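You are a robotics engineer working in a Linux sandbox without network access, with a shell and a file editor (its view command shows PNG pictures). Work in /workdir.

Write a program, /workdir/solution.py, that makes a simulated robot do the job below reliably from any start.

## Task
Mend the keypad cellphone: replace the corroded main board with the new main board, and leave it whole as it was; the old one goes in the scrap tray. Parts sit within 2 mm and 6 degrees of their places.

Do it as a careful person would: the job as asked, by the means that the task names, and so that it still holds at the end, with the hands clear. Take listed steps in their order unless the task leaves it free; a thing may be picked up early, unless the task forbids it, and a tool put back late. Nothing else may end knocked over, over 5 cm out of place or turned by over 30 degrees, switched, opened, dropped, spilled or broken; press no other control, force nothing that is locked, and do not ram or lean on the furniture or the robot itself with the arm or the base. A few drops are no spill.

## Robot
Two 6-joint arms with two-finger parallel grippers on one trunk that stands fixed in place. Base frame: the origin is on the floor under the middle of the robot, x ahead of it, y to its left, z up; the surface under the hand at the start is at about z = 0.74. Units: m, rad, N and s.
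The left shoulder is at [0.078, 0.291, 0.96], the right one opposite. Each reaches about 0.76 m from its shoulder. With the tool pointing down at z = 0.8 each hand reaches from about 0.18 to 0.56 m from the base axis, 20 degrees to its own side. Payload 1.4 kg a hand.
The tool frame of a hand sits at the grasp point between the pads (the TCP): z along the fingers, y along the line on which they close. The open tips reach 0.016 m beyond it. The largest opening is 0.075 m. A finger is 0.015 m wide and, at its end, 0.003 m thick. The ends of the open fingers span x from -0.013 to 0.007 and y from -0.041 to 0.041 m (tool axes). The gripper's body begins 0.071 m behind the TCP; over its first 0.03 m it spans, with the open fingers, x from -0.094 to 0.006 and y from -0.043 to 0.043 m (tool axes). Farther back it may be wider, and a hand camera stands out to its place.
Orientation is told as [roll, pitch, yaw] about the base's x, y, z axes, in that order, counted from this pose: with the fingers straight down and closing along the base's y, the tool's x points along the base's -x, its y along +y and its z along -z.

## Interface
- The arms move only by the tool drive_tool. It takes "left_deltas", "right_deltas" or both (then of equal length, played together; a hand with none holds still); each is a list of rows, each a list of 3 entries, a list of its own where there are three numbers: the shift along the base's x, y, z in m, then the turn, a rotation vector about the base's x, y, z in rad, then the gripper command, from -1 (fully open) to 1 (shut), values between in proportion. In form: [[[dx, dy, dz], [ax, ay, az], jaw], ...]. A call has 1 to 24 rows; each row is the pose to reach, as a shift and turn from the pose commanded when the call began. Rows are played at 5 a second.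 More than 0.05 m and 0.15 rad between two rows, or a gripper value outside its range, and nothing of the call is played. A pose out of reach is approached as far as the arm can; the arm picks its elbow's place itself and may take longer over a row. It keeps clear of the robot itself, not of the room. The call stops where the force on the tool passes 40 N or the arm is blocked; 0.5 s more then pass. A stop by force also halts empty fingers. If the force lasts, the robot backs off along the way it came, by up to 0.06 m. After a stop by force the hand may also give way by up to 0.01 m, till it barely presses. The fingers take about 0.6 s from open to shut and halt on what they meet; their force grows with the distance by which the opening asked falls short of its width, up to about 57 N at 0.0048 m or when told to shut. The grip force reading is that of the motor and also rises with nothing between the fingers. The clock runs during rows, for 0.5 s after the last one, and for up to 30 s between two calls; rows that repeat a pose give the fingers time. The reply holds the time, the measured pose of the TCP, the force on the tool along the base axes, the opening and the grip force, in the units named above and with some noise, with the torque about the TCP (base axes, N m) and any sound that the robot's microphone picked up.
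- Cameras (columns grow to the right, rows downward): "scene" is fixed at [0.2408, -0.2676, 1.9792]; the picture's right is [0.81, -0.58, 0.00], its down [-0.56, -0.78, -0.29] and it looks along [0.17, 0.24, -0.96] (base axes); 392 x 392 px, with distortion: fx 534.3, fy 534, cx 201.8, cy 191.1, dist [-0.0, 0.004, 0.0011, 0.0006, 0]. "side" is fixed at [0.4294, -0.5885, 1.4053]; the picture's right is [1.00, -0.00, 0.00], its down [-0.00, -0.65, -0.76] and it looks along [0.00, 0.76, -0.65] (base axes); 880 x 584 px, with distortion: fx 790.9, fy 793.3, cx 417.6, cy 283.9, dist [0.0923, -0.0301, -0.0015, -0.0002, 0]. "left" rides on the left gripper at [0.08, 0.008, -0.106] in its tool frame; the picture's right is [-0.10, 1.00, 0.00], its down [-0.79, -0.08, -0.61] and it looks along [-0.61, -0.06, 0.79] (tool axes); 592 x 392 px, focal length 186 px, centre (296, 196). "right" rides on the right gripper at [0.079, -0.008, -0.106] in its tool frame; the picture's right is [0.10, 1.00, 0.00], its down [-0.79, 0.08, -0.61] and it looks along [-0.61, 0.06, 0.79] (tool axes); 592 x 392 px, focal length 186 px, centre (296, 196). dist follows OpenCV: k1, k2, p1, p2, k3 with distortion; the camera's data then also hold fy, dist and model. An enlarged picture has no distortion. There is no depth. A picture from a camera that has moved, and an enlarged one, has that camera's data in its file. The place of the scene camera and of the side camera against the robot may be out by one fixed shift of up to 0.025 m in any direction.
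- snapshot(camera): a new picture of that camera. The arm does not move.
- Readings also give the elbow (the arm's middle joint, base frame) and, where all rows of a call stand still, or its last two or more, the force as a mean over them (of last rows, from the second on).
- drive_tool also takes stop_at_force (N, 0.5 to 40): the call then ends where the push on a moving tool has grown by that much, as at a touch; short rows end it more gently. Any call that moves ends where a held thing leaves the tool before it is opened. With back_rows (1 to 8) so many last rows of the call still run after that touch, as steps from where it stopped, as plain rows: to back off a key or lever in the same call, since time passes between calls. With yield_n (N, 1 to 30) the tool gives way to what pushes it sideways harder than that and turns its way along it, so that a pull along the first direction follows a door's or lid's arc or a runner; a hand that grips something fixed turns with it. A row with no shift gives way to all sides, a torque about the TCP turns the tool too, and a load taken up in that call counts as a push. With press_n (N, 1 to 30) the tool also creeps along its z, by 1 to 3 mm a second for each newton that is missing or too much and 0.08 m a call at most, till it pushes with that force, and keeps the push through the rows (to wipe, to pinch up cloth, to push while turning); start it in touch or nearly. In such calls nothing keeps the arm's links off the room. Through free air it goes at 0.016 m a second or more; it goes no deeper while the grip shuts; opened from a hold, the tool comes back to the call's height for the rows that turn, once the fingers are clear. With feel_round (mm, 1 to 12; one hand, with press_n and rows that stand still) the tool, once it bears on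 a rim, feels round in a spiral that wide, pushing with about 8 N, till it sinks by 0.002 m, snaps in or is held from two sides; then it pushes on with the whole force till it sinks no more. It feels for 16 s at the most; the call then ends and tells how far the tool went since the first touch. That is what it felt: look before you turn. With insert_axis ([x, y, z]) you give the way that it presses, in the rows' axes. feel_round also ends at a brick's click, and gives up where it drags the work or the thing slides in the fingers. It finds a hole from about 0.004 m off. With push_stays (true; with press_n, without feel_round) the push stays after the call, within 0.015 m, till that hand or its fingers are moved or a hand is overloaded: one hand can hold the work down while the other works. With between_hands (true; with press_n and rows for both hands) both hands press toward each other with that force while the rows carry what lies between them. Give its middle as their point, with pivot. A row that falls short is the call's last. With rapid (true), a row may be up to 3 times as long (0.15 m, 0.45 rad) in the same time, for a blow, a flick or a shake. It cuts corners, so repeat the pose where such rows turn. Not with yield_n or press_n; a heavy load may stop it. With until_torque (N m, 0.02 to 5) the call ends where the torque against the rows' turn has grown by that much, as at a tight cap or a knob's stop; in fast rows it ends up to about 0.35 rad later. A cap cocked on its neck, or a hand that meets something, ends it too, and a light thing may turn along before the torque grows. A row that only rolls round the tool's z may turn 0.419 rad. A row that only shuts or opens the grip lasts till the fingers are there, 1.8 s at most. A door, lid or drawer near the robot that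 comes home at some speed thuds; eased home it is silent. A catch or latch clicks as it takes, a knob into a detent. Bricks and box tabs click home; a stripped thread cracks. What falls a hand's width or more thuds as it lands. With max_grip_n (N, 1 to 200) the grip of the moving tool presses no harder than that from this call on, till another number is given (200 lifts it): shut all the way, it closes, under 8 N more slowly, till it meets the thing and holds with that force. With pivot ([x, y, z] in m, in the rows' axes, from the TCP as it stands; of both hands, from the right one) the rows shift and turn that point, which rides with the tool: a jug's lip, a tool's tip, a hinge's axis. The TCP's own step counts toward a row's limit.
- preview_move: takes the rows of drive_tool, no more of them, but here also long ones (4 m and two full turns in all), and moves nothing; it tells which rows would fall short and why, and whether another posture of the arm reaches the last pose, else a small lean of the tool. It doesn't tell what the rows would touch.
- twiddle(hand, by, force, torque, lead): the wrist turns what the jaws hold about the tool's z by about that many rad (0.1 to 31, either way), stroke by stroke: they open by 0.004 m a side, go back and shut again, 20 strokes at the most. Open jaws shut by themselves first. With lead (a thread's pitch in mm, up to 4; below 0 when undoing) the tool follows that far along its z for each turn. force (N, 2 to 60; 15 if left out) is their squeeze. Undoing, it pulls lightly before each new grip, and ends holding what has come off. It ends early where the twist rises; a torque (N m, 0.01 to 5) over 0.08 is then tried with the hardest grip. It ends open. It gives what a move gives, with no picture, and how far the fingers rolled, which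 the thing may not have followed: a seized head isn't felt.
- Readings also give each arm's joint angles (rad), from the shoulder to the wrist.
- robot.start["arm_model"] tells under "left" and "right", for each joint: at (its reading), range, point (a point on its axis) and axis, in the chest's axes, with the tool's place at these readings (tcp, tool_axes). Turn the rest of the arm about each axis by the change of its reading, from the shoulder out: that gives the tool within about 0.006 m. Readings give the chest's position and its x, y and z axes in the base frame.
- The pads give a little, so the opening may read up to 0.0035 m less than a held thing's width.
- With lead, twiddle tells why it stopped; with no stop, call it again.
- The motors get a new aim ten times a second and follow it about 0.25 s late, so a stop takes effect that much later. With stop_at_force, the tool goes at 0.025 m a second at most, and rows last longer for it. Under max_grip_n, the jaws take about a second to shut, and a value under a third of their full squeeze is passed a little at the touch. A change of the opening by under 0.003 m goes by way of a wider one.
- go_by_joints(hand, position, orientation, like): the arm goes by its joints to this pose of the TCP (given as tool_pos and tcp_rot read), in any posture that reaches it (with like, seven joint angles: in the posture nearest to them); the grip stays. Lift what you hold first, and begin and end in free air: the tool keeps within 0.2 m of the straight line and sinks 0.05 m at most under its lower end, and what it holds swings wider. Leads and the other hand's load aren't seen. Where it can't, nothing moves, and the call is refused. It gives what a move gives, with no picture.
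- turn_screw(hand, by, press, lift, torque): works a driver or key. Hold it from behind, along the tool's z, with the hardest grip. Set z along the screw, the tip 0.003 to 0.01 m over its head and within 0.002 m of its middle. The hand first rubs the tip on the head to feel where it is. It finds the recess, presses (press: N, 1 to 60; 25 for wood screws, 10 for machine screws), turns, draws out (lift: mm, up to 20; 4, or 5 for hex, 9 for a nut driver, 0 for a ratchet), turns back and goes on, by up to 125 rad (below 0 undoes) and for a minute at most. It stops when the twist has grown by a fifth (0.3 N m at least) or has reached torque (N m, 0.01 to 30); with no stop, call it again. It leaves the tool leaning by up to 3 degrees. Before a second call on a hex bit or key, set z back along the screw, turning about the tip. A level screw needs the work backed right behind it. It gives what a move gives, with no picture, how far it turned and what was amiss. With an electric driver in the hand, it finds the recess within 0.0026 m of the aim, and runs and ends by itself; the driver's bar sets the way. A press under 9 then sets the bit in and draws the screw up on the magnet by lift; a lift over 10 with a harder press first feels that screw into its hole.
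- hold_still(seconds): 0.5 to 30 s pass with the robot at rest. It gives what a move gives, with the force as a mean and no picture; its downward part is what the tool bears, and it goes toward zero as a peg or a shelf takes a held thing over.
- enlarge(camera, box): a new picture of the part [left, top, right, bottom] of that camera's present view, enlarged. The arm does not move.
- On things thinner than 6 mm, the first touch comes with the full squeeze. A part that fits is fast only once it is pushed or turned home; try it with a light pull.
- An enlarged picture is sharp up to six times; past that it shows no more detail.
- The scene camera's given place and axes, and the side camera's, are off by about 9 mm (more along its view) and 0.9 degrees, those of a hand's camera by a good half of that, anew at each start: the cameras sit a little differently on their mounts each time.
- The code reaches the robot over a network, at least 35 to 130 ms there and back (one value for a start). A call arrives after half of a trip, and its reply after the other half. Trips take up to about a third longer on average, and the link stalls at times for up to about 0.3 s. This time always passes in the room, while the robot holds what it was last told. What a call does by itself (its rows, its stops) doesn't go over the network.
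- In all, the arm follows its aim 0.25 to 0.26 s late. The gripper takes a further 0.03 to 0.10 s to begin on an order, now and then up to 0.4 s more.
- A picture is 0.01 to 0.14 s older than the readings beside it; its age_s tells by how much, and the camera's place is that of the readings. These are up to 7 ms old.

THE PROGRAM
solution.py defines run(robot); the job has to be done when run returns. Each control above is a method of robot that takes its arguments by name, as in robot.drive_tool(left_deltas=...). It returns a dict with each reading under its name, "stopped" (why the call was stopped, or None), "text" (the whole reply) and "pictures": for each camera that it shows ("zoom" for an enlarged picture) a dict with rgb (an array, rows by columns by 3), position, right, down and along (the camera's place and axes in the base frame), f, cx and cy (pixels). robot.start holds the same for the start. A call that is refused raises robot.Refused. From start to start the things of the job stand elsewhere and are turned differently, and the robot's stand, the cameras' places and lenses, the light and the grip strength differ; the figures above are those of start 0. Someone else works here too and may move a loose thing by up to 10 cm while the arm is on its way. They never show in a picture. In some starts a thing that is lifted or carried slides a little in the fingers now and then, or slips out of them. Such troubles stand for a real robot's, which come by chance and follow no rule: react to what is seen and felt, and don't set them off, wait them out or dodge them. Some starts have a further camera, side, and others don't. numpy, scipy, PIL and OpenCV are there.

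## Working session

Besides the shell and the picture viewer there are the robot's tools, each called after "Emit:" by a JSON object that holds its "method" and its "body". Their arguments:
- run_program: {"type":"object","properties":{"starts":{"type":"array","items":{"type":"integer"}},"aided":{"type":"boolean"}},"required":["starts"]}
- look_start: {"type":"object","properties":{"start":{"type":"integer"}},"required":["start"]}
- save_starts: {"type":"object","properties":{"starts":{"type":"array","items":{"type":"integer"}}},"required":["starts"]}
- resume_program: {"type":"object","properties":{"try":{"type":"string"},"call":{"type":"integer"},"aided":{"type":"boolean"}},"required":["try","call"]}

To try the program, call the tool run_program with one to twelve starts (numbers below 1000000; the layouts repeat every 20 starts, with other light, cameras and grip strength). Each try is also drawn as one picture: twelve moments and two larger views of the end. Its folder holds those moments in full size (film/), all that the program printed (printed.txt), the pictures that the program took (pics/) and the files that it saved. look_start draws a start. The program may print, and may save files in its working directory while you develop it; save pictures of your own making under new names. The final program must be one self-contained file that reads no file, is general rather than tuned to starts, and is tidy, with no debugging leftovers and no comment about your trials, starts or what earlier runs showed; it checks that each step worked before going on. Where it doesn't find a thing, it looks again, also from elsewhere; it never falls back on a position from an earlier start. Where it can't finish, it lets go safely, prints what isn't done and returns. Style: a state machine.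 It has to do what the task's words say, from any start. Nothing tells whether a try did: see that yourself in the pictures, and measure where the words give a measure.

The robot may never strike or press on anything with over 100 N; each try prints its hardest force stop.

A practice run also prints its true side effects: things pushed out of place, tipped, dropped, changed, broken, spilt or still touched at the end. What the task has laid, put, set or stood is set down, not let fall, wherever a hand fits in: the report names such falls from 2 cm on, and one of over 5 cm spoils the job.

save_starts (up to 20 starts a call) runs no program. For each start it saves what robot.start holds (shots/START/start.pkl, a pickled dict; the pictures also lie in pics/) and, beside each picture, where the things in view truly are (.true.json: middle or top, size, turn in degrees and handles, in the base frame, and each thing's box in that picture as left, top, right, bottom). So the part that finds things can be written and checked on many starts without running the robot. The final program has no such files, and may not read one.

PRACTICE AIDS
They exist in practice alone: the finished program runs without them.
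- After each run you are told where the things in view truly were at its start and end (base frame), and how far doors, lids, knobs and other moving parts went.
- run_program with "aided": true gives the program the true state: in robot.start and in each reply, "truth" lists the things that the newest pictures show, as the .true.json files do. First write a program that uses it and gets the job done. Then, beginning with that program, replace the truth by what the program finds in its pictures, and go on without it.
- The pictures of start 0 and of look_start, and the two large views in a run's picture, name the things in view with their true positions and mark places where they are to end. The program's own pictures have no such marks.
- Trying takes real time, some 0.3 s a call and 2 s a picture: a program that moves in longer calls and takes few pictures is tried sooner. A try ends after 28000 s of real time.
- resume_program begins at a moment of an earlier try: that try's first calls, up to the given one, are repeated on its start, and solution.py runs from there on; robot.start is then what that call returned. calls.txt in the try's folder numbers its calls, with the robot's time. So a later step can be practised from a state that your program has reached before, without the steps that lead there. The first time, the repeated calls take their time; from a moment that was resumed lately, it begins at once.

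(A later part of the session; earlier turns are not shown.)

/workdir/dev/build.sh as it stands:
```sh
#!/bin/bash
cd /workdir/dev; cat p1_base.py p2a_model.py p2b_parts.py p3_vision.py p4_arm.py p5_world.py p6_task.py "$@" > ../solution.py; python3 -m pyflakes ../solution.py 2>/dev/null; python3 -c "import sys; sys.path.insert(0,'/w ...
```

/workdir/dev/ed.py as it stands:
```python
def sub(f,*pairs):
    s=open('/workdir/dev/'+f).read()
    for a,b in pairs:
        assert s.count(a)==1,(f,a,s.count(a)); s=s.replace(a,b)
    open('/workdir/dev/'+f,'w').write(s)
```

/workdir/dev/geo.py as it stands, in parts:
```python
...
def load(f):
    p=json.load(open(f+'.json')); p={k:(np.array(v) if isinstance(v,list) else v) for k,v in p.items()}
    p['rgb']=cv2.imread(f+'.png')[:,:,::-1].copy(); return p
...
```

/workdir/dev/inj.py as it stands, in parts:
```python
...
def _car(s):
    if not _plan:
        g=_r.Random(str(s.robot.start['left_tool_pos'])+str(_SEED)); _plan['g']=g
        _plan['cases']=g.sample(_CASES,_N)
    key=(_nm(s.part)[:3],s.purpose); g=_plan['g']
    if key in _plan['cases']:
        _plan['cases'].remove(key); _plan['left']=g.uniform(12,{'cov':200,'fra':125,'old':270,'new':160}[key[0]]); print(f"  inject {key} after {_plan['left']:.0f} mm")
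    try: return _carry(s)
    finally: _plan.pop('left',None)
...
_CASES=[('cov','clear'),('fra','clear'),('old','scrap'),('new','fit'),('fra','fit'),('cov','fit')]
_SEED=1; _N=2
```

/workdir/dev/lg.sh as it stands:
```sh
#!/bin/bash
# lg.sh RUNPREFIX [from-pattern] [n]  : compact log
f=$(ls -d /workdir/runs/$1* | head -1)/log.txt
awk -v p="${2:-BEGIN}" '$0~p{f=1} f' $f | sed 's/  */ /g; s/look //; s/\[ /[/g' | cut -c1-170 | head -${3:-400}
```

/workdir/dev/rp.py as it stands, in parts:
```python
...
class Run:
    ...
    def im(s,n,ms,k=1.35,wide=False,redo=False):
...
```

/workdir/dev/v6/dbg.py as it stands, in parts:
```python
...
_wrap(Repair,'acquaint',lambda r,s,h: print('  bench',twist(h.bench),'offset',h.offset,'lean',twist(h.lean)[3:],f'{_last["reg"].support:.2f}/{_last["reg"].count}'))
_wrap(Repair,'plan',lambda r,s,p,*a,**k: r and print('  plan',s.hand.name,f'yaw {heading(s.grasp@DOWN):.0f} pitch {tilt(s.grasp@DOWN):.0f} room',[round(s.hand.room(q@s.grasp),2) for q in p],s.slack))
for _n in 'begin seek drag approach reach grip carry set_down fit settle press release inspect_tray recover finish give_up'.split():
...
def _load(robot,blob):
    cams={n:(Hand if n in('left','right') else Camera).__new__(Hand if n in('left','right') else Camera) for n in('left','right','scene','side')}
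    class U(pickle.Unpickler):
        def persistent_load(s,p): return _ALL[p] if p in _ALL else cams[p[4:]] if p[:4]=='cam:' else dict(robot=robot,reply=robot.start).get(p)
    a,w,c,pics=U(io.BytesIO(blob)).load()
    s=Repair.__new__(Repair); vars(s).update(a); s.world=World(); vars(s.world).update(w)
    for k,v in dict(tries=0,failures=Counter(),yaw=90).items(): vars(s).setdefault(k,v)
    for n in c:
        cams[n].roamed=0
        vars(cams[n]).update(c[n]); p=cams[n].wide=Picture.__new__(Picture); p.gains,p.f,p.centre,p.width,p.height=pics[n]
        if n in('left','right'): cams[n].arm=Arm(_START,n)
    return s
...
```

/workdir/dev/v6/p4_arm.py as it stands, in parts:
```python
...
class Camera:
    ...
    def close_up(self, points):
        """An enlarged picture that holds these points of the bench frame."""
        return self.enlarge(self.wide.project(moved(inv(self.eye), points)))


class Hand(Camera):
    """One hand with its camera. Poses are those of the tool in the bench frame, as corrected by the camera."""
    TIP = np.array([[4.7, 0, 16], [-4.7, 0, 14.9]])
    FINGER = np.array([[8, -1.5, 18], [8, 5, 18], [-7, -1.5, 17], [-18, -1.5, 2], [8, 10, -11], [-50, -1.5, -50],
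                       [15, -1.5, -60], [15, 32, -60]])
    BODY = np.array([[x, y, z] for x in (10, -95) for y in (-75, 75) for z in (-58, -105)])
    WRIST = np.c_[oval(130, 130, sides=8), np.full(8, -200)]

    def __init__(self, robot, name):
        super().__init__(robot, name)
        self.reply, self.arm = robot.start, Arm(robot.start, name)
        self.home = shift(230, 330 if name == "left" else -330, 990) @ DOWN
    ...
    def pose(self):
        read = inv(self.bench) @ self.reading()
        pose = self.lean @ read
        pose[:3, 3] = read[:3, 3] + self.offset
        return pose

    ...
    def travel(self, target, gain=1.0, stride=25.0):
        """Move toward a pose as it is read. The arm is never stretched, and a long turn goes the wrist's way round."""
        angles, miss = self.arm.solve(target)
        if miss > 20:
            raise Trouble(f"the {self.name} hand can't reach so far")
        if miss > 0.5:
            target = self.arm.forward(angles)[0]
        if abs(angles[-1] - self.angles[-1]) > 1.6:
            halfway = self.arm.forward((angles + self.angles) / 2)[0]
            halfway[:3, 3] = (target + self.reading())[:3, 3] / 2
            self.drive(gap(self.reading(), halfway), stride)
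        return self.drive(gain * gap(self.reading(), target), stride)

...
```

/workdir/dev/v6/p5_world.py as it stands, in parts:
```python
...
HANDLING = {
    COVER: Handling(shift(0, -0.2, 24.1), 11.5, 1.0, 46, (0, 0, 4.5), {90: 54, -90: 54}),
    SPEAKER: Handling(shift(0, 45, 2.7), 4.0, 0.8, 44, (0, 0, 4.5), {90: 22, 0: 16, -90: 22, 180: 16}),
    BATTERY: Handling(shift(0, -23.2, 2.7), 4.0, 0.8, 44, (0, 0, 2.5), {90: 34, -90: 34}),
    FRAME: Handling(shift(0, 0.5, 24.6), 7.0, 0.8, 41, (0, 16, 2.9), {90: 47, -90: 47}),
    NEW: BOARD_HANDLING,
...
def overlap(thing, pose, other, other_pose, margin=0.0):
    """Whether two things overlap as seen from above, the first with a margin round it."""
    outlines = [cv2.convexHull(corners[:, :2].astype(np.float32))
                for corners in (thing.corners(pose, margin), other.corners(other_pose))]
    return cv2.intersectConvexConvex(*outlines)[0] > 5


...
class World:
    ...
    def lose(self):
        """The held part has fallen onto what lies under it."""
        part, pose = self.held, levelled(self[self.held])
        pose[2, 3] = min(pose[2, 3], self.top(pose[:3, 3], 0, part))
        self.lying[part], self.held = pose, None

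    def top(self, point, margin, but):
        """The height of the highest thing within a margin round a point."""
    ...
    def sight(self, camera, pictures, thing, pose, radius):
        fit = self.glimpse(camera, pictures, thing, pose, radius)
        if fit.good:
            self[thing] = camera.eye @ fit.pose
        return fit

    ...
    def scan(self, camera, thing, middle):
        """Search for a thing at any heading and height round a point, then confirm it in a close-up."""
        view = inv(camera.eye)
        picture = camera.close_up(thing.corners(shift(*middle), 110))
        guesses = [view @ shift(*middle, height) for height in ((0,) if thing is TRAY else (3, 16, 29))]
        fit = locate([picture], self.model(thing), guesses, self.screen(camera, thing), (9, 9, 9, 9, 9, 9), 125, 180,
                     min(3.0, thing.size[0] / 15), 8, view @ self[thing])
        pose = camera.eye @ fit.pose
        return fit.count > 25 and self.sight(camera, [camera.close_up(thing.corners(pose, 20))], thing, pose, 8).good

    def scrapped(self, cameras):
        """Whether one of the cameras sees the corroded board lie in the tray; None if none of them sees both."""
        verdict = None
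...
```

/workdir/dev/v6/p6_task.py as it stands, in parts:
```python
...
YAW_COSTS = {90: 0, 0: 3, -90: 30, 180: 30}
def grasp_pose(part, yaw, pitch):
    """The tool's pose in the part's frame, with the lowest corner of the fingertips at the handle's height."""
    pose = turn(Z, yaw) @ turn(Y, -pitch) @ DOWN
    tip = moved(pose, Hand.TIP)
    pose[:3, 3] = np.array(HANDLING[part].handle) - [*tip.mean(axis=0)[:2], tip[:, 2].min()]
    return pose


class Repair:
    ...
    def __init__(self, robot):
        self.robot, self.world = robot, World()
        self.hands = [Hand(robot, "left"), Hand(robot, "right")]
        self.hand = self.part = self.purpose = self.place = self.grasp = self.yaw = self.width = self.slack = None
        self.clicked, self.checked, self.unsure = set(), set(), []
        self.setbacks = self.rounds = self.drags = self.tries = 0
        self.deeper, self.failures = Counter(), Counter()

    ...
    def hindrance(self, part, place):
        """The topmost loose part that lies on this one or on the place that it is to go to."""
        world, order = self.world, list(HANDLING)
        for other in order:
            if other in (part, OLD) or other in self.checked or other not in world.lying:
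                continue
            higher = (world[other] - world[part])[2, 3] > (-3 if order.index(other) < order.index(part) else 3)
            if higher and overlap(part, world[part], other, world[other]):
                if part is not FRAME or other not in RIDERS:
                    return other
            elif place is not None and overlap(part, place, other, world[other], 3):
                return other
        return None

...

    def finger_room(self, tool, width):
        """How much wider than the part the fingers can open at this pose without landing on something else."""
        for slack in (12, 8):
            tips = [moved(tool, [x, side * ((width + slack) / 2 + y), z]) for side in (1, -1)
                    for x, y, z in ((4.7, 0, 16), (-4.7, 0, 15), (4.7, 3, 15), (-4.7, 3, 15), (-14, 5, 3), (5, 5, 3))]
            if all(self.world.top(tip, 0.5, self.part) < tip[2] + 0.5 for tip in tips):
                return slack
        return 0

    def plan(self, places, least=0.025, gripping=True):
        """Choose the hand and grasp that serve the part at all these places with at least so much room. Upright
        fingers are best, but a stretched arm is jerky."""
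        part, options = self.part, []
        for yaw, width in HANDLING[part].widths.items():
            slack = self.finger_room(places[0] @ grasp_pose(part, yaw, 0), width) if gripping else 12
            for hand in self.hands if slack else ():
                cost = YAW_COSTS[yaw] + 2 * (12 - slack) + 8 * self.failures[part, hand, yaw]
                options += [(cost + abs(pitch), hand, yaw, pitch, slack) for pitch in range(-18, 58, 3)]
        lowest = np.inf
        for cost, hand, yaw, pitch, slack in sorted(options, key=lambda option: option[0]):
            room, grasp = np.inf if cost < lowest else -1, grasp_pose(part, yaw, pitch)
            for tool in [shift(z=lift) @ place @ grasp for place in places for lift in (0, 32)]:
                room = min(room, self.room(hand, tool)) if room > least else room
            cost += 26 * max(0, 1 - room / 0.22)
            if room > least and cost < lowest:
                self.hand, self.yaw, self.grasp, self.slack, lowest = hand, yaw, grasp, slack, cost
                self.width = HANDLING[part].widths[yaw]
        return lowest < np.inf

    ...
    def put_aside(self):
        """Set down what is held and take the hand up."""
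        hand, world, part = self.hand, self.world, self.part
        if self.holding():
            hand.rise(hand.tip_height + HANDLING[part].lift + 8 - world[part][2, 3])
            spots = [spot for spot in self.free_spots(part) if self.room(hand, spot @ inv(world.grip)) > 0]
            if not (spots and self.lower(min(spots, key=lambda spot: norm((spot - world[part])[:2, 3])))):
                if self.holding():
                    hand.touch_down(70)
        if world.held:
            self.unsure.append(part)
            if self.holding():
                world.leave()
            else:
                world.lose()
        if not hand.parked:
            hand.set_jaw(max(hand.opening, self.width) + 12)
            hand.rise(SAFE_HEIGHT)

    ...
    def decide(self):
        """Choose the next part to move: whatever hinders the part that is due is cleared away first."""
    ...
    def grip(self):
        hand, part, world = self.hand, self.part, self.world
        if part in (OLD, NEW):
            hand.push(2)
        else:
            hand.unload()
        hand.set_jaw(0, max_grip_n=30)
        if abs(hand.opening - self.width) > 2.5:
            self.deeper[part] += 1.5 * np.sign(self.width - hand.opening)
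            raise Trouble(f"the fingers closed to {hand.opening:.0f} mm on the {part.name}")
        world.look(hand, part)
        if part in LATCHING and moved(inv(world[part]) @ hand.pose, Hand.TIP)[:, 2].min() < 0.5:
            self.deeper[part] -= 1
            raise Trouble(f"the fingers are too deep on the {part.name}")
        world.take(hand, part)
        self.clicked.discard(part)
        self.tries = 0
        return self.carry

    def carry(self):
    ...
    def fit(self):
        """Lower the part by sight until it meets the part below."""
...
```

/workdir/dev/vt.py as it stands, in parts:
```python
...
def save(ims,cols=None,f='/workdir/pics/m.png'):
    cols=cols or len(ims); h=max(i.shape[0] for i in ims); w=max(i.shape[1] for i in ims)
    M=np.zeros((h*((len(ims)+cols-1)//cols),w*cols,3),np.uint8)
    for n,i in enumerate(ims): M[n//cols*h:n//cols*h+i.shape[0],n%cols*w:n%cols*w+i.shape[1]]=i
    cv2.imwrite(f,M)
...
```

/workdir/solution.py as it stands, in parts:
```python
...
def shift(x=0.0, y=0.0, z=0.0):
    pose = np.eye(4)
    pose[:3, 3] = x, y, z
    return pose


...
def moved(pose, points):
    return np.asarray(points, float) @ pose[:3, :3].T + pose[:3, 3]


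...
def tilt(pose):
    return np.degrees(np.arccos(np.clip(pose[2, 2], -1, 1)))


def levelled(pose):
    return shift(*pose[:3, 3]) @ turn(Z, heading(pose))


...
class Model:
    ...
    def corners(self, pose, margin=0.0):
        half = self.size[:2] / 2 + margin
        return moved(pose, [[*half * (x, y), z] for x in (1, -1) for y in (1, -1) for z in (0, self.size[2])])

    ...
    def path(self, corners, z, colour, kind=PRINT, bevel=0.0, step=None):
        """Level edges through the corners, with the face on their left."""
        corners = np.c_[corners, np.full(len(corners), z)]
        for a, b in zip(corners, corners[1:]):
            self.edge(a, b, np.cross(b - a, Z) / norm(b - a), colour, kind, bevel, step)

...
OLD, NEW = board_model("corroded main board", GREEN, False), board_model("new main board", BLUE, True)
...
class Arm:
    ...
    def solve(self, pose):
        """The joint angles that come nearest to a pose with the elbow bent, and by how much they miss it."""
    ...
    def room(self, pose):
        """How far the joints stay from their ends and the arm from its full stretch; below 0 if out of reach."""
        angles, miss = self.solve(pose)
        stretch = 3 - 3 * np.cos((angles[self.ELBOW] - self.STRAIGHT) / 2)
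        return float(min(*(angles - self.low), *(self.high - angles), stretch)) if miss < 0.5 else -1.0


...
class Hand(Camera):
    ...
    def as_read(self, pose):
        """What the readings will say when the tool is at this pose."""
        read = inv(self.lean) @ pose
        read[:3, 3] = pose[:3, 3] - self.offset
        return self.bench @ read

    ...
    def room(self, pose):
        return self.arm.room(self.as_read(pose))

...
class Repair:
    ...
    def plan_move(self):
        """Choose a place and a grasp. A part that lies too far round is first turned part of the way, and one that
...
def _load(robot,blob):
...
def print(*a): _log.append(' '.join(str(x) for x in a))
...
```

```bash
cd /workdir/dev; for s in 62 55 58; do ./lg.sh "030*$s" 'SLIP' 11; echo; done; ./lg.sh '030*71' '#174 t' 60 | grep -v "stops so far" | tail -32
```

```text
SLIP [-51.1 1.6 68.1]
carry: the back cover slipped out of the fingers
#32 t=36 RECOVER cover clear
#34 t=38 SEEK cover clear
 #36 cover b0.66/145 p0.54/86 [-51.1 1.3 0. 0. 0. -0.1] tool [-1. -1.5 56. ] lag 4 Fz -2.3 NOT SEEN
 #38 scan left cover True 1.00/183 [-34.3 -1.2 20.5 -1.6 -36.8 5.3]
#38 t=38 APPROACH frame clear
 plan left yaw 90 pitch 3 room [0.26] 12
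 #41 frame b0.80/147 p0.91/229 [-1.1 0.4 -0. 0.3 -0.5 -0. ] tool [0.1 16.8 37.2] lag -3 Fz 0.3 
 #42 muster [] ['0.96/88', '0.92/86'] 
#42 t=46 DRAG frame drag

SLIP [-87. 4.7 68.6]
carry: the back cover slipped out of the fingers
#36 t=38 RECOVER cover clear
#39 t=40 SEEK cover clear
 #41 cover b0.66/145 p0.08/15 [-87.1 3.8 0. 0. 0. 0.1] tool [0.8 1.7 60.6] lag 2 Fz -0.7 NOT SEEN
 #43 scan left cover True 0.99/171 [-51.5 2. 10.7 0.6 -26.1 0.2]
#43 t=40 APPROACH frame clear
 plan left yaw 90 pitch 0 room [0.22] 12
 #46 frame b0.74/146 p0.87/298 [-1.2 0.7 0.1 0.2 -0.3 0. ] tool [1.4 16. 34. ] lag -2 Fz -0.8 
 #47 muster [] ['0.99/128', '0.91/85'] 
#47 t=48 DRAG frame drag

SLIP [-67.3 2.5 70.3]
carry: the back cover slipped out of the fingers
#35 t=39 RECOVER cover clear
#36 t=40 SEEK cover clear
 #38 cover b0.79/183 p0.25/45 [-67.2 2.9 0. 0. 0. -0.3] tool [0.9 -3.1 54.8] lag 0 Fz -0.4 NOT SEEN
 #40 scan left cover False 0.43/87 [-67.2 2.9 0. 0. 0. -0.3]
 #44 scan left cover False 0.48/88 [-67.2 2.9 0. 0. 0. -0.3]
 #47 scan scene cover False 0.44/83 [-67.2 2.9 0. 0. 0. -0.3]
 #49 scan side cover True 0.76/52 [-23.8 -1.4 8.2 14.6 -5.6 -173.4]
#49 t=52 APPROACH frame clear
 plan left yaw 90 pitch 0 room [0.83, 0.79] 12

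 #190 new b0.71/117 p0.76/158 [137.2 -0.4 8. -0. 0. 0.2] tool [0.4 16.7 6. ] lag 1 Fz 2.2 
#190 t=221 GRIP new fit
 #194 new b0.72/117 p0.78/133 [138.8 -0. 8.1 0.1 0. -0.1] tool [-0.1 16.7 6.1] lag -2 Fz -0.1 
 inject ('new', 'fit') after 85 mm
#194 t=226 CARRY new fit
 #198 new b0.77/153 p0.79/135 [138.1 -1.9 39.6 0. 0.1 -0.8] tool [-0.5 17. 5.9] lag 7 Fz -0.2 
SLIP [69.5 7.2 60.5]
carry: the new main board slipped out of the fingers
#200 t=237 RECOVER new fit
#202 t=239 SEEK new fit
 #204 new b0.66/207 p0.13/25 [70.1 0.5 0. 0. 0. -0.1] tool [-3.8 19.7 59. ] lag 6 Fz -1.6 NOT SEEN
 #206 scan left new True 0.80/191 [109.4 0.4 4.2 0. -12.7 -0.2]
#206 t=239 APPROACH new fit
 plan left yaw 90 pitch 12 room [0.24, 0.49] 12
 #211 > left ['left hand out of reach, approached as far as the arm can: row 1 (row 1: joint 4 at its end (1 is at the shoulder); short by 0.023 m and 0.052 rad)'] F [3.0
 #213 > left ['left hand out of reach, approached as far as the arm can: row 1 (row 1: joint 4 at its end (1 is at the shoulder); short by 0.012 m and 0.035 rad)'] F [3.8
approach: the left hand doesn't get over the new main board
#213 t=255 RECOVER new fit
#218 t=259 APPROACH new fit
 plan left yaw 0 pitch 12 room [0.26, 0.51] 12
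 #223 > left ['left hand out of reach, approached as far as the arm can: row 2 (row 2: joint 4 at its end (1 is at the shoulder); short by 0.017 m and 0.017 rad)', 'stops
 #224 > left ["left hand out of reach, approached as far as the arm can: row 2 (row 2: the arm can't take that pose from this posture; short by 0.008 m and 0.0 rad)", 'st
approach: the left hand doesn't get over the new main board
#224 t=270 RECOVER new fit
#227 t=273 APPROACH new fit
 plan left yaw 90 pitch 12 room [0.24, 0.49] 12
 #230 > left ['left hand out of reach, approached as far as the arm can: row 2 (row 2: joint 4 at its end (1 is at the shoulder); short by 0.011 m and 0.035 rad)', 'stops
 #232 > left ['left hand out of reach, approached as far as the arm can: row 1 (row 1: joint 4 at its end (1 is at the shoulder); short by 0.008 m and 0.017 rad)', 'stops
approach: the left hand doesn't get over the new main board
#232 t=283 RECOVER new fit
#237 t=288 APPROACH new fit
 plan left yaw 0 pitch 12 room [0.26, 0.51] 12
```

```bash
cd /workdir/dev; python3 - <<'E'
from rp import *
ims=[]
for s,m in (('62','cover'),('55','cover'),('58','cover'),('71','new')):
    R=Run('030*'+s); L=open(R.d+'/log.txt').read().splitlines()
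    i=[k for k,l in enumerate(L) if l.startswith('SLIP')][-1 if s=='71' else 0]
    n=int([l for l in L[i:] if ' scan ' in l][0].split()[0][1:])
    n=max(r['n'] for r in R.rec if r['model']==m and r['n']<=n)
    ims.append(R.im(n,m,1.1))
save(ims,2)
E
```

```text
(no output)
```

View /workdir/pics/m.png

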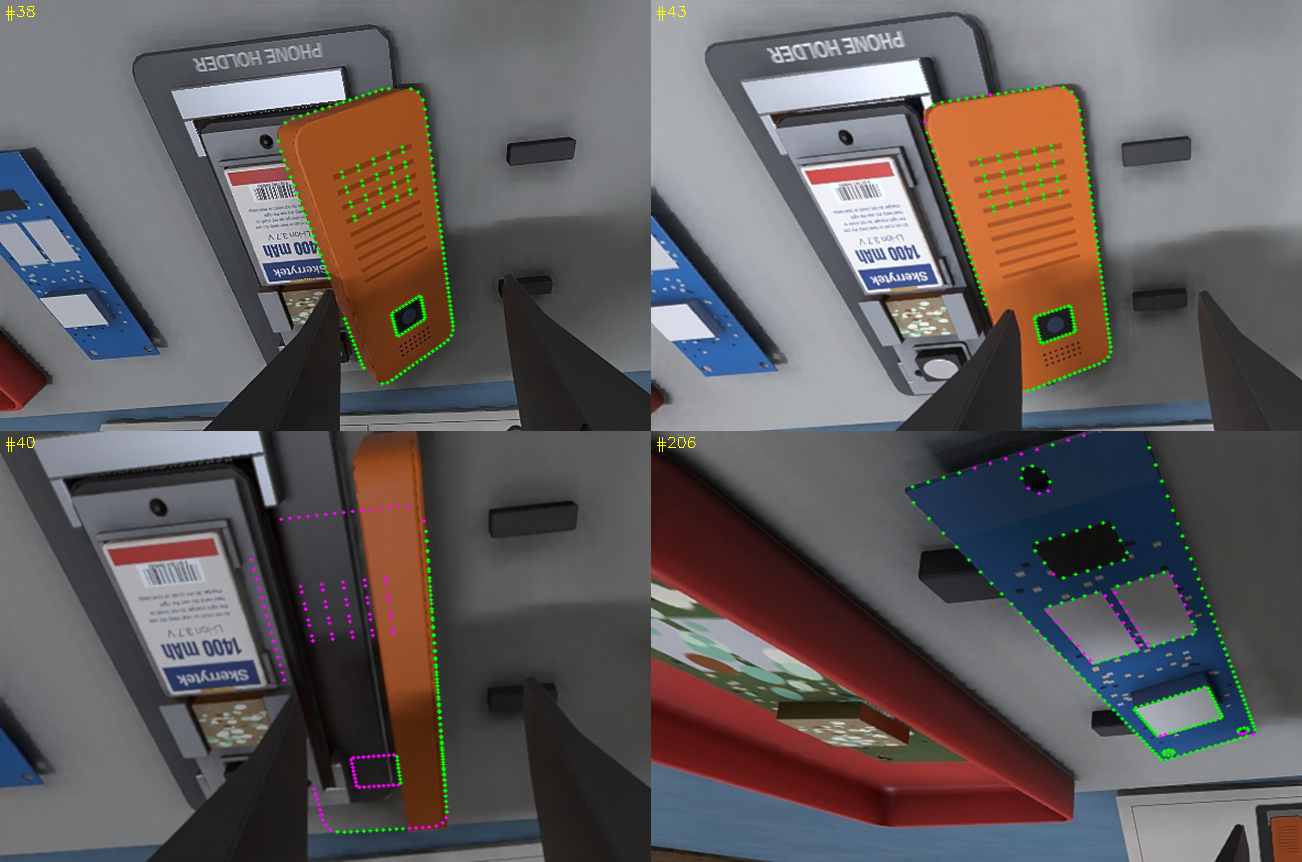

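```bash
cd /workdir/dev; ./lg.sh '030*55' "inject ..old" 30 | grep -v muster | cut -c1-130 | tail -26; grep -n "muster\|below" ../runs/030*55/log.txt | tail -4; grep "#21[0-9] >" ../runs/030*71/log.txt | cut -c1-300; python3 - <<'E'
import sys; sys.path.insert(0,'/workdir')
import solution as S, pickle,glob,numpy as np
d=glob.glob('/workdir/runs/030*71')[0]; st=pickle.load(open(d+'/states.pkl','rb')); S._START=pickle.load(open(d+'/start.pkl','rb'))
class R: start=S._START
s=S._load(R,st[206,'approach']); s.plan_move(); h=s.hand; w=s.world
hover=S.shift(z=32)@S.levelled(w[s.part])@s.grasp
for p in (w[s.part]@s.grasp,S.shift(z=32)@w[s.part]@s.grasp,hover,S.shift(z=22)@hover): print(h.arm.solve(h.as_read(p)),h.room(p))
print(h.arm.low,h.arm.high)
E
```

```text
carry: the corroded main board slipped out of the fingers
#620 t=727 RECOVER old scrap
#624 t=730 SEEK old scrap
 #626 old b0.77/142 p0.14/16 [184.7 -1.3 0. 0. 0. 0.9] tool [5.5 11.1 64.1] lag 7 Fz -1.7 NOT SEEN
 #628 scan right old True 0.95/144 [167.9 -7.3 9.6 -0.2 24.6 2.6]
#628 t=730 APPROACH new clear
 plan right yaw 90 pitch 33 room [0.25] 12
 #632 new b0.88/204 p0.93/153 [137.1 -0.1 8.7 -0.7 0.2 0.3] tool [-2.3 24.1 38.3] lag -2 Fz 0.3 
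#632 t=747 DRAG new drag
#646 t=766 SEEK new drag
 #648 new b0.83/221 p0.91/154 [138.1 -11.9 8.8 -0.7 0. 2.5] tool [0.3 16.2 45. ] lag 10 Fz -0.8 
#648 t=766 APPROACH new clear
 plan right yaw 90 pitch 30 room [0.27] 12
 #653 new b0.84/230 p0.92/156 [137.8 -11.2 8.4 -0.8 0.2 2.6] tool [2.4 17. 38.8] lag -0 Fz -0.5 
#653 t=776 DRAG new drag
#666 t=794 SEEK new drag
 #668 new b0.76/215 p0.90/110 [150.4 -14.2 8.2 0.4 18.1 2.6] tool [0. 10.8 42.9] lag 9 Fz -1.3 
#668 t=794 APPROACH new clear
 plan right yaw 90 pitch 30 room [0.25] 12
 #673 new b0.85/225 p0.90/146 [150.3 -14.1 8. -0. 19.1 2.8] tool [-11. 18.1 35.9] lag 0 Fz 1.0 
#673 t=799 DRAG new drag
#686 t=816 SEEK new drag
 #688 new b0.78/189 p0.93/100 [153.9 -10.2 7.4 -0.3 17.6 1.4] tool [10.7 19. 42.5] lag 10 Fz 0.7 
#688 t=816 APPROACH new clear
 plan right yaw 90 pitch 30 room [0.23] 12
 #696 new b0.86/207 p0.92/123 [153.4 -10. 7.1 -0.2 17.5 1.3] tool [-8.5 17.6 34.4] lag 7 Fz -0.1 
394:  #992 below []
416:  #1020 muster [] ['0.98/127', '0.89/83'] 
426:  #1044 below ['0.95/217']
443:  #1062 muster [] ['1.00/130', '0.94/88'] 
  #211 > left ['left hand out of reach, approached as far as the arm can: row 1 (row 1: joint 4 at its end (1 is at the shoulder); short by 0.023 m and 0.052 rad)'] F [3.0, -0.9, 22.1]
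  #213 > left ['left hand out of reach, approached as far as the arm can: row 1 (row 1: joint 4 at its end (1 is at the shoulder); short by 0.012 m and 0.035 rad)'] F [3.8, -0.3, 29.8]
  #214 > left ['stops so far: 1', 'stopped in row 1 (left hand): the arm was blocked (hand on something outside); the commanded pose is now the measured one'] F [3.8, -0.7, 3.8]
  #215 > left ['stops so far: 1'] F [8.9, -2.7, -1.9]
  #216 > left ['stops so far: 1'] F [-3.4, 1.8, -0.9]
  #217 > left ['stops so far: 1'] F [-5.5, 1.9, 0.9]
  #218 > left ['stops so far: 1'] F [2.4, -0.2, -0.6]
  #219 > left ['stops so far: 1'] F [-11.4, 3.4, -0.3]
(array([0.3, 1.1, 1. , 0.8, 1.7, 1. ]), 0.013465387775328358) 0.2394684390647237
(array([0.3, 1. , 1. , 0.9, 1.7, 1. ]), 0.3125848248194093) 0.21578787481651673
(array([0.3, 1.5, 0.4, 1.5, 1.8, 1. ]), 18.720084576797923) -1.0
(array([0.3, 1.4, 0.4, 1.5, 1.8, 1. ]), 19.428138471090946) -1.0
[-2.6 -1.5  0.4 -1.5  0.  -2.1] [3.  2.1 3.1 1.5 3.1 2.1]
```

View /workdir/runs/030_start71/film.png

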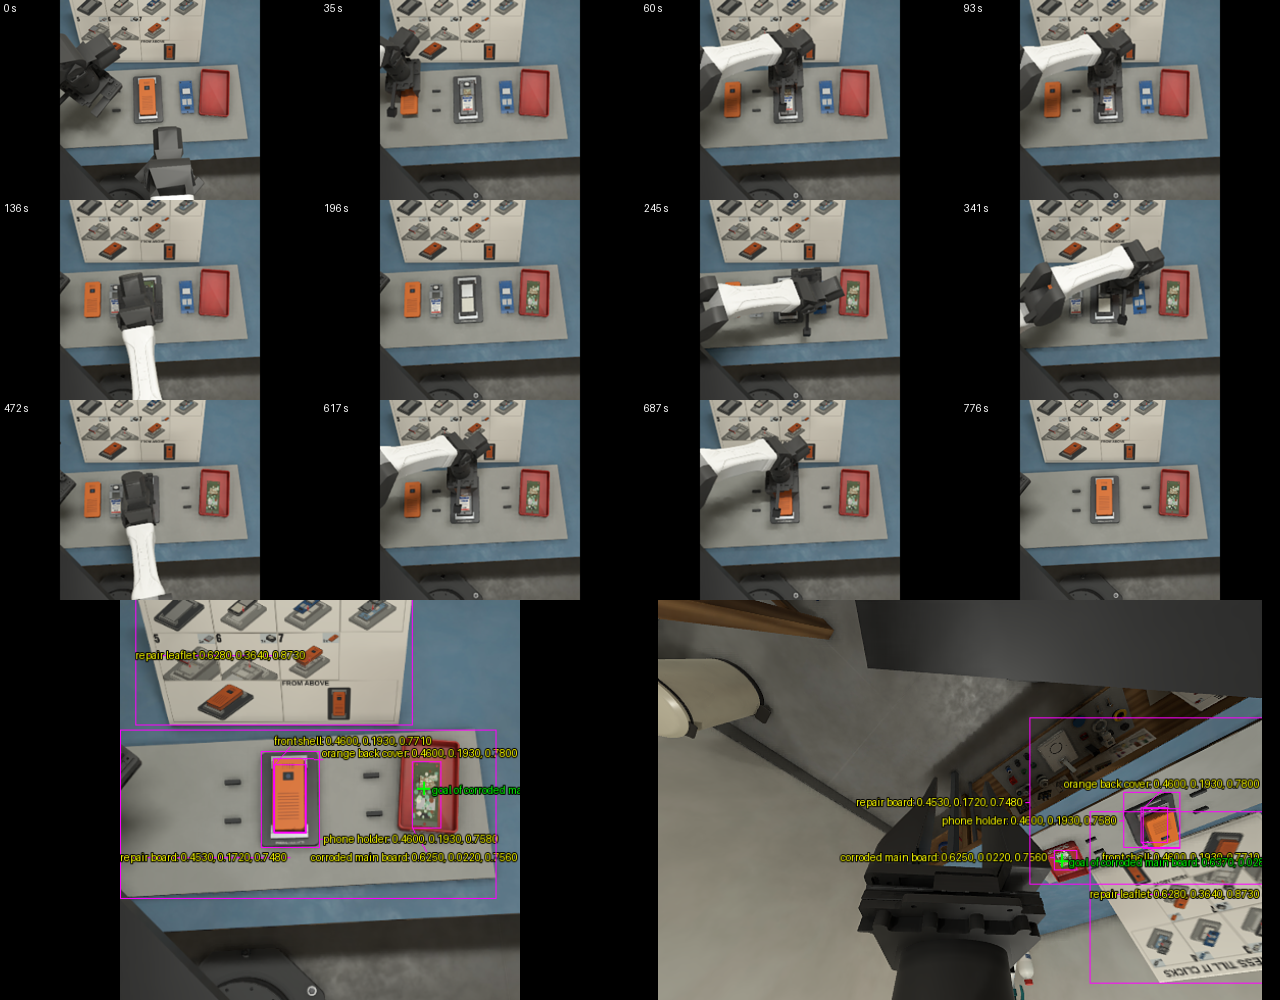

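```bash
cd /workdir/dev; python3 - <<'E'
from ed import sub
sub('p4_arm.py',("if miss > 20:","if miss > 12:"))
sub('p5_world.py',
('''        pose = camera.eye @ fit.pose
        return fit.count > 25 and self.sight(camera, [camera.close_up(thing.corners(pose, 20))], thing, pose, 8).good
''','''        pose = camera.eye @ fit.pose
        if fit.count <= 25 or self.top(pose[:3, 3], 0, thing) > pose[2, 3] + thing.size[2] + 8:
            return False
        return self.sight(camera, [camera.close_up(thing.corners(pose, 20))], thing, pose, 8).good
'''),
('''"""Search for a thing at any heading and height round a point, then confirm it in a close-up."""''',
 '''"""Search for a thing at any heading and height round a point. Unless it would be buried under something
        else there, confirm it in a close-up."""'''))
sub('p6_task.py',
('''        self.clicked, self.checked, self.unsure = set(), set(), []
''','''        self.clicked, self.checked, self.fallen, self.unsure = set(), set(), set(), []
'''),
('''        """The topmost loose part that lies on this one or on the place that it is to go to."""
        world, order = self.world, list(HANDLING)
        for other in order:
            if other in (part, OLD) or other in self.checked or other not in world.lying:
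                continue
            higher = (world[other] - world[part])[2, 3] > (-3 if order.index(other) < order.index(part) else 3)
            if higher and overlap(part, world[part], other, world[other]):
''','''        """The topmost loose part that has fallen, or lies on this one or on the place that it is to go to."""
        world, order = self.world, list(HANDLING)
        for other in order:
            if other in (part, OLD) or other in self.checked or other not in world.lying:
                continue
            if other in self.fallen and part not in self.fallen:
                return other
            higher = (world[other] - world[part])[2, 3] > (-3 if order.index(other) < order.index(part) else 3)
            if higher and part not in self.fallen and overlap(part, world[part], other, world[other]):
'''),
('''    def finger_room(self, tool, width):
        """How much wider than the part the fingers can open at this pose without landing on something else."""
        for slack in (12, 8):
            tips = [moved(tool, [x, side * ((width + slack) / 2 + y), z]) for side in (1, -1)
                    for x, y, z in ((4.7, 0, 16), (-4.7, 0, 15), (4.7, 3, 15), (-4.7, 3, 15), (-14, 5, 3), (5, 5, 3))]
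            if all(self.world.top(tip, 0.5, self.part) < tip[2] + 0.5 for tip in tips):
                return slack
        return 0
''','''    def finger_room(self, place, yaw):
        """How much wider than the part the fingers can open without landing on something else, and how much above
        the handle they have to stay for that."""
        part, handling = self.part, HANDLING[self.part]
        for above in np.arange(0, (part.size[2] - handling.handle[2]) / 2, 2.5):
            tool = place @ shift(z=above) @ grasp_pose(part, yaw, 0)
            for slack in (12, 8):
                tips = [moved(tool, (corner + [0, (handling.widths[yaw] + slack) / 2, 0]) * [1, side, 1])
                        for side in (1, -1) for corner in Hand.FINGERTIP]
                if all(self.world.top(tip, 0.5, part) < tip[2] + 0.5 for tip in tips):
                    return slack, above
        return 0, 0
'''),
('''        for yaw, width in HANDLING[part].widths.items():
            slack = self.finger_room(places[0] @ grasp_pose(part, yaw, 0), width) if gripping else 12
            for hand in self.hands if slack else ():
                cost = YAW_COSTS[yaw] + 2 * (12 - slack) + 8 * self.failures[part, hand, yaw]
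                options += [(cost + abs(pitch), hand, yaw, pitch, slack) for pitch in range(-18, 58, 3)]
        lowest = np.inf
        for cost, hand, yaw, pitch, slack in sorted(options, key=lambda option: option[0]):
            room, grasp = np.inf if cost < lowest else -1, grasp_pose(part, yaw, pitch)
''','''        if tilt(places[0]) > 2:
            places = [*places, levelled(places[0])]
        for yaw in HANDLING[part].widths:
            slack, above = self.finger_room(places[0], yaw) if gripping else (12, 0)
            for hand in self.hands if slack else ():
                cost = YAW_COSTS[yaw] + 2 * (12 - slack) + 4 * above + 8 * self.failures[part, hand, yaw]
                options += [(cost + abs(pitch), hand, yaw, pitch, slack, above) for pitch in range(-18, 58, 3)]
        lowest = np.inf
        for cost, hand, yaw, pitch, slack, above in sorted(options, key=lambda option: option[0]):
            room, grasp = np.inf if cost < lowest else -1, shift(z=above) @ grasp_pose(part, yaw, pitch)
'''),
('''            else:
                world.lose()
''','''            else:
                world.lose()
                self.fallen.add(part)
'''),
('''        self.clicked.discard(part)
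        self.tries = 0
''','''        self.clicked.discard(part)
        self.fallen.discard(part)
        self.tries = 0
'''))
sub('p4_arm.py',
('''    FINGER = np.array([[8, -1.5, 18]''','''    FINGERTIP = np.array([[4.7, 0, 16], [-4.7, 0, 15], [4.7, 3, 15], [-4.7, 3, 15], [-14, 5, 3], [5, 5, 3]])
    FINGER = np.array([[8, -1.5, 18]'''))
sub('dbg.py',("dict(tries=0,failures=Counter(),yaw=90)","dict(tries=0,failures=Counter(),yaw=90,fallen=set())"),
(",s.slack))",",s.slack,round(moved(s.grasp,Hand.TIP)[:,2].min()-HANDLING[s.part].handle[2],1)))"))
E
sed -i 's/_SEED=1; _N=2/_SEED=1; _N=2/' inj.py; ./build.sh dbg.py inj.py; python3 - <<'E'
import sys; sys.path.insert(0,'/workdir')
import solution as S, pickle,glob,numpy as np
for run,key,p in (('030*62',(38,'approach'),S.COVER),('030*55',(43,'approach'),S.COVER),('030*55',(628,'approach'),S.OLD),('030*71',(206,'approach'),S.NEW),('027*48',(194,'approach'),S.FRAME)):
    d=glob.glob('/workdir/runs/'+run)[0]; st=pickle.load(open(d+'/states.pkl','rb')); S._START=pickle.load(open(d+'/start.pkl','rb'))
    class R: start=S._START
    s=S._load(R,st[key]); s.fallen={p}; s.decide(); s.plan_move(); print(run,s.part.name,s.purpose,S._log[-1])
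E
```

```text
030*62 back cover clear   plan left yaw 90 pitch 0 room [0.95, 0.99] 12 0.0
030*55 back cover clear   plan left yaw 90 pitch 0 room [0.88, 0.91] 12 2.5
030*55 corroded main board scrap   plan right yaw 90 pitch 48 room [0.23, 0.25] 12 0.0
030*71 new main board fit   plan left yaw 0 pitch 24 room [0.53, 0.76] 12 0.0
027*48 inner frame drag   plan left yaw 90 pitch 0 room [0.9] 12 -0.0
```

```bash
cd /workdir/dev; sed -i "s/g.uniform(12,{'cov':200,'fra':125,'old':270,'new':160}\[key\[0\]\])/g.uniform(*{'cov':(40,120) if key[1]=='clear' else (130,230),'fra':(35,110) if key[1]=='clear' else (50,150),'old':(35,250),'new':(40,165)}[key[0]])/; s/_SEED=1; _N=2/_SEED=2; _N=2/" inj.py; sed -i "s/_print('\\\\n'.join(l for l in _log if not l.startswith(('#','  ')))\[-420:\])/_print('\\\\n'.join(l[:60] for l in _log if not l.startswith(('#','  ','SLIP')) and 'slipped' not in l)[-200:])/" dbg.py; tail -1 dbg.py; ./build.sh dbg.py inj.py
```

```text
        _print('\n'.join(l[:60] for l in _log if not l.startswith(('#','  ','SLIP')) and 'slipped' not in l)[-200:])
```

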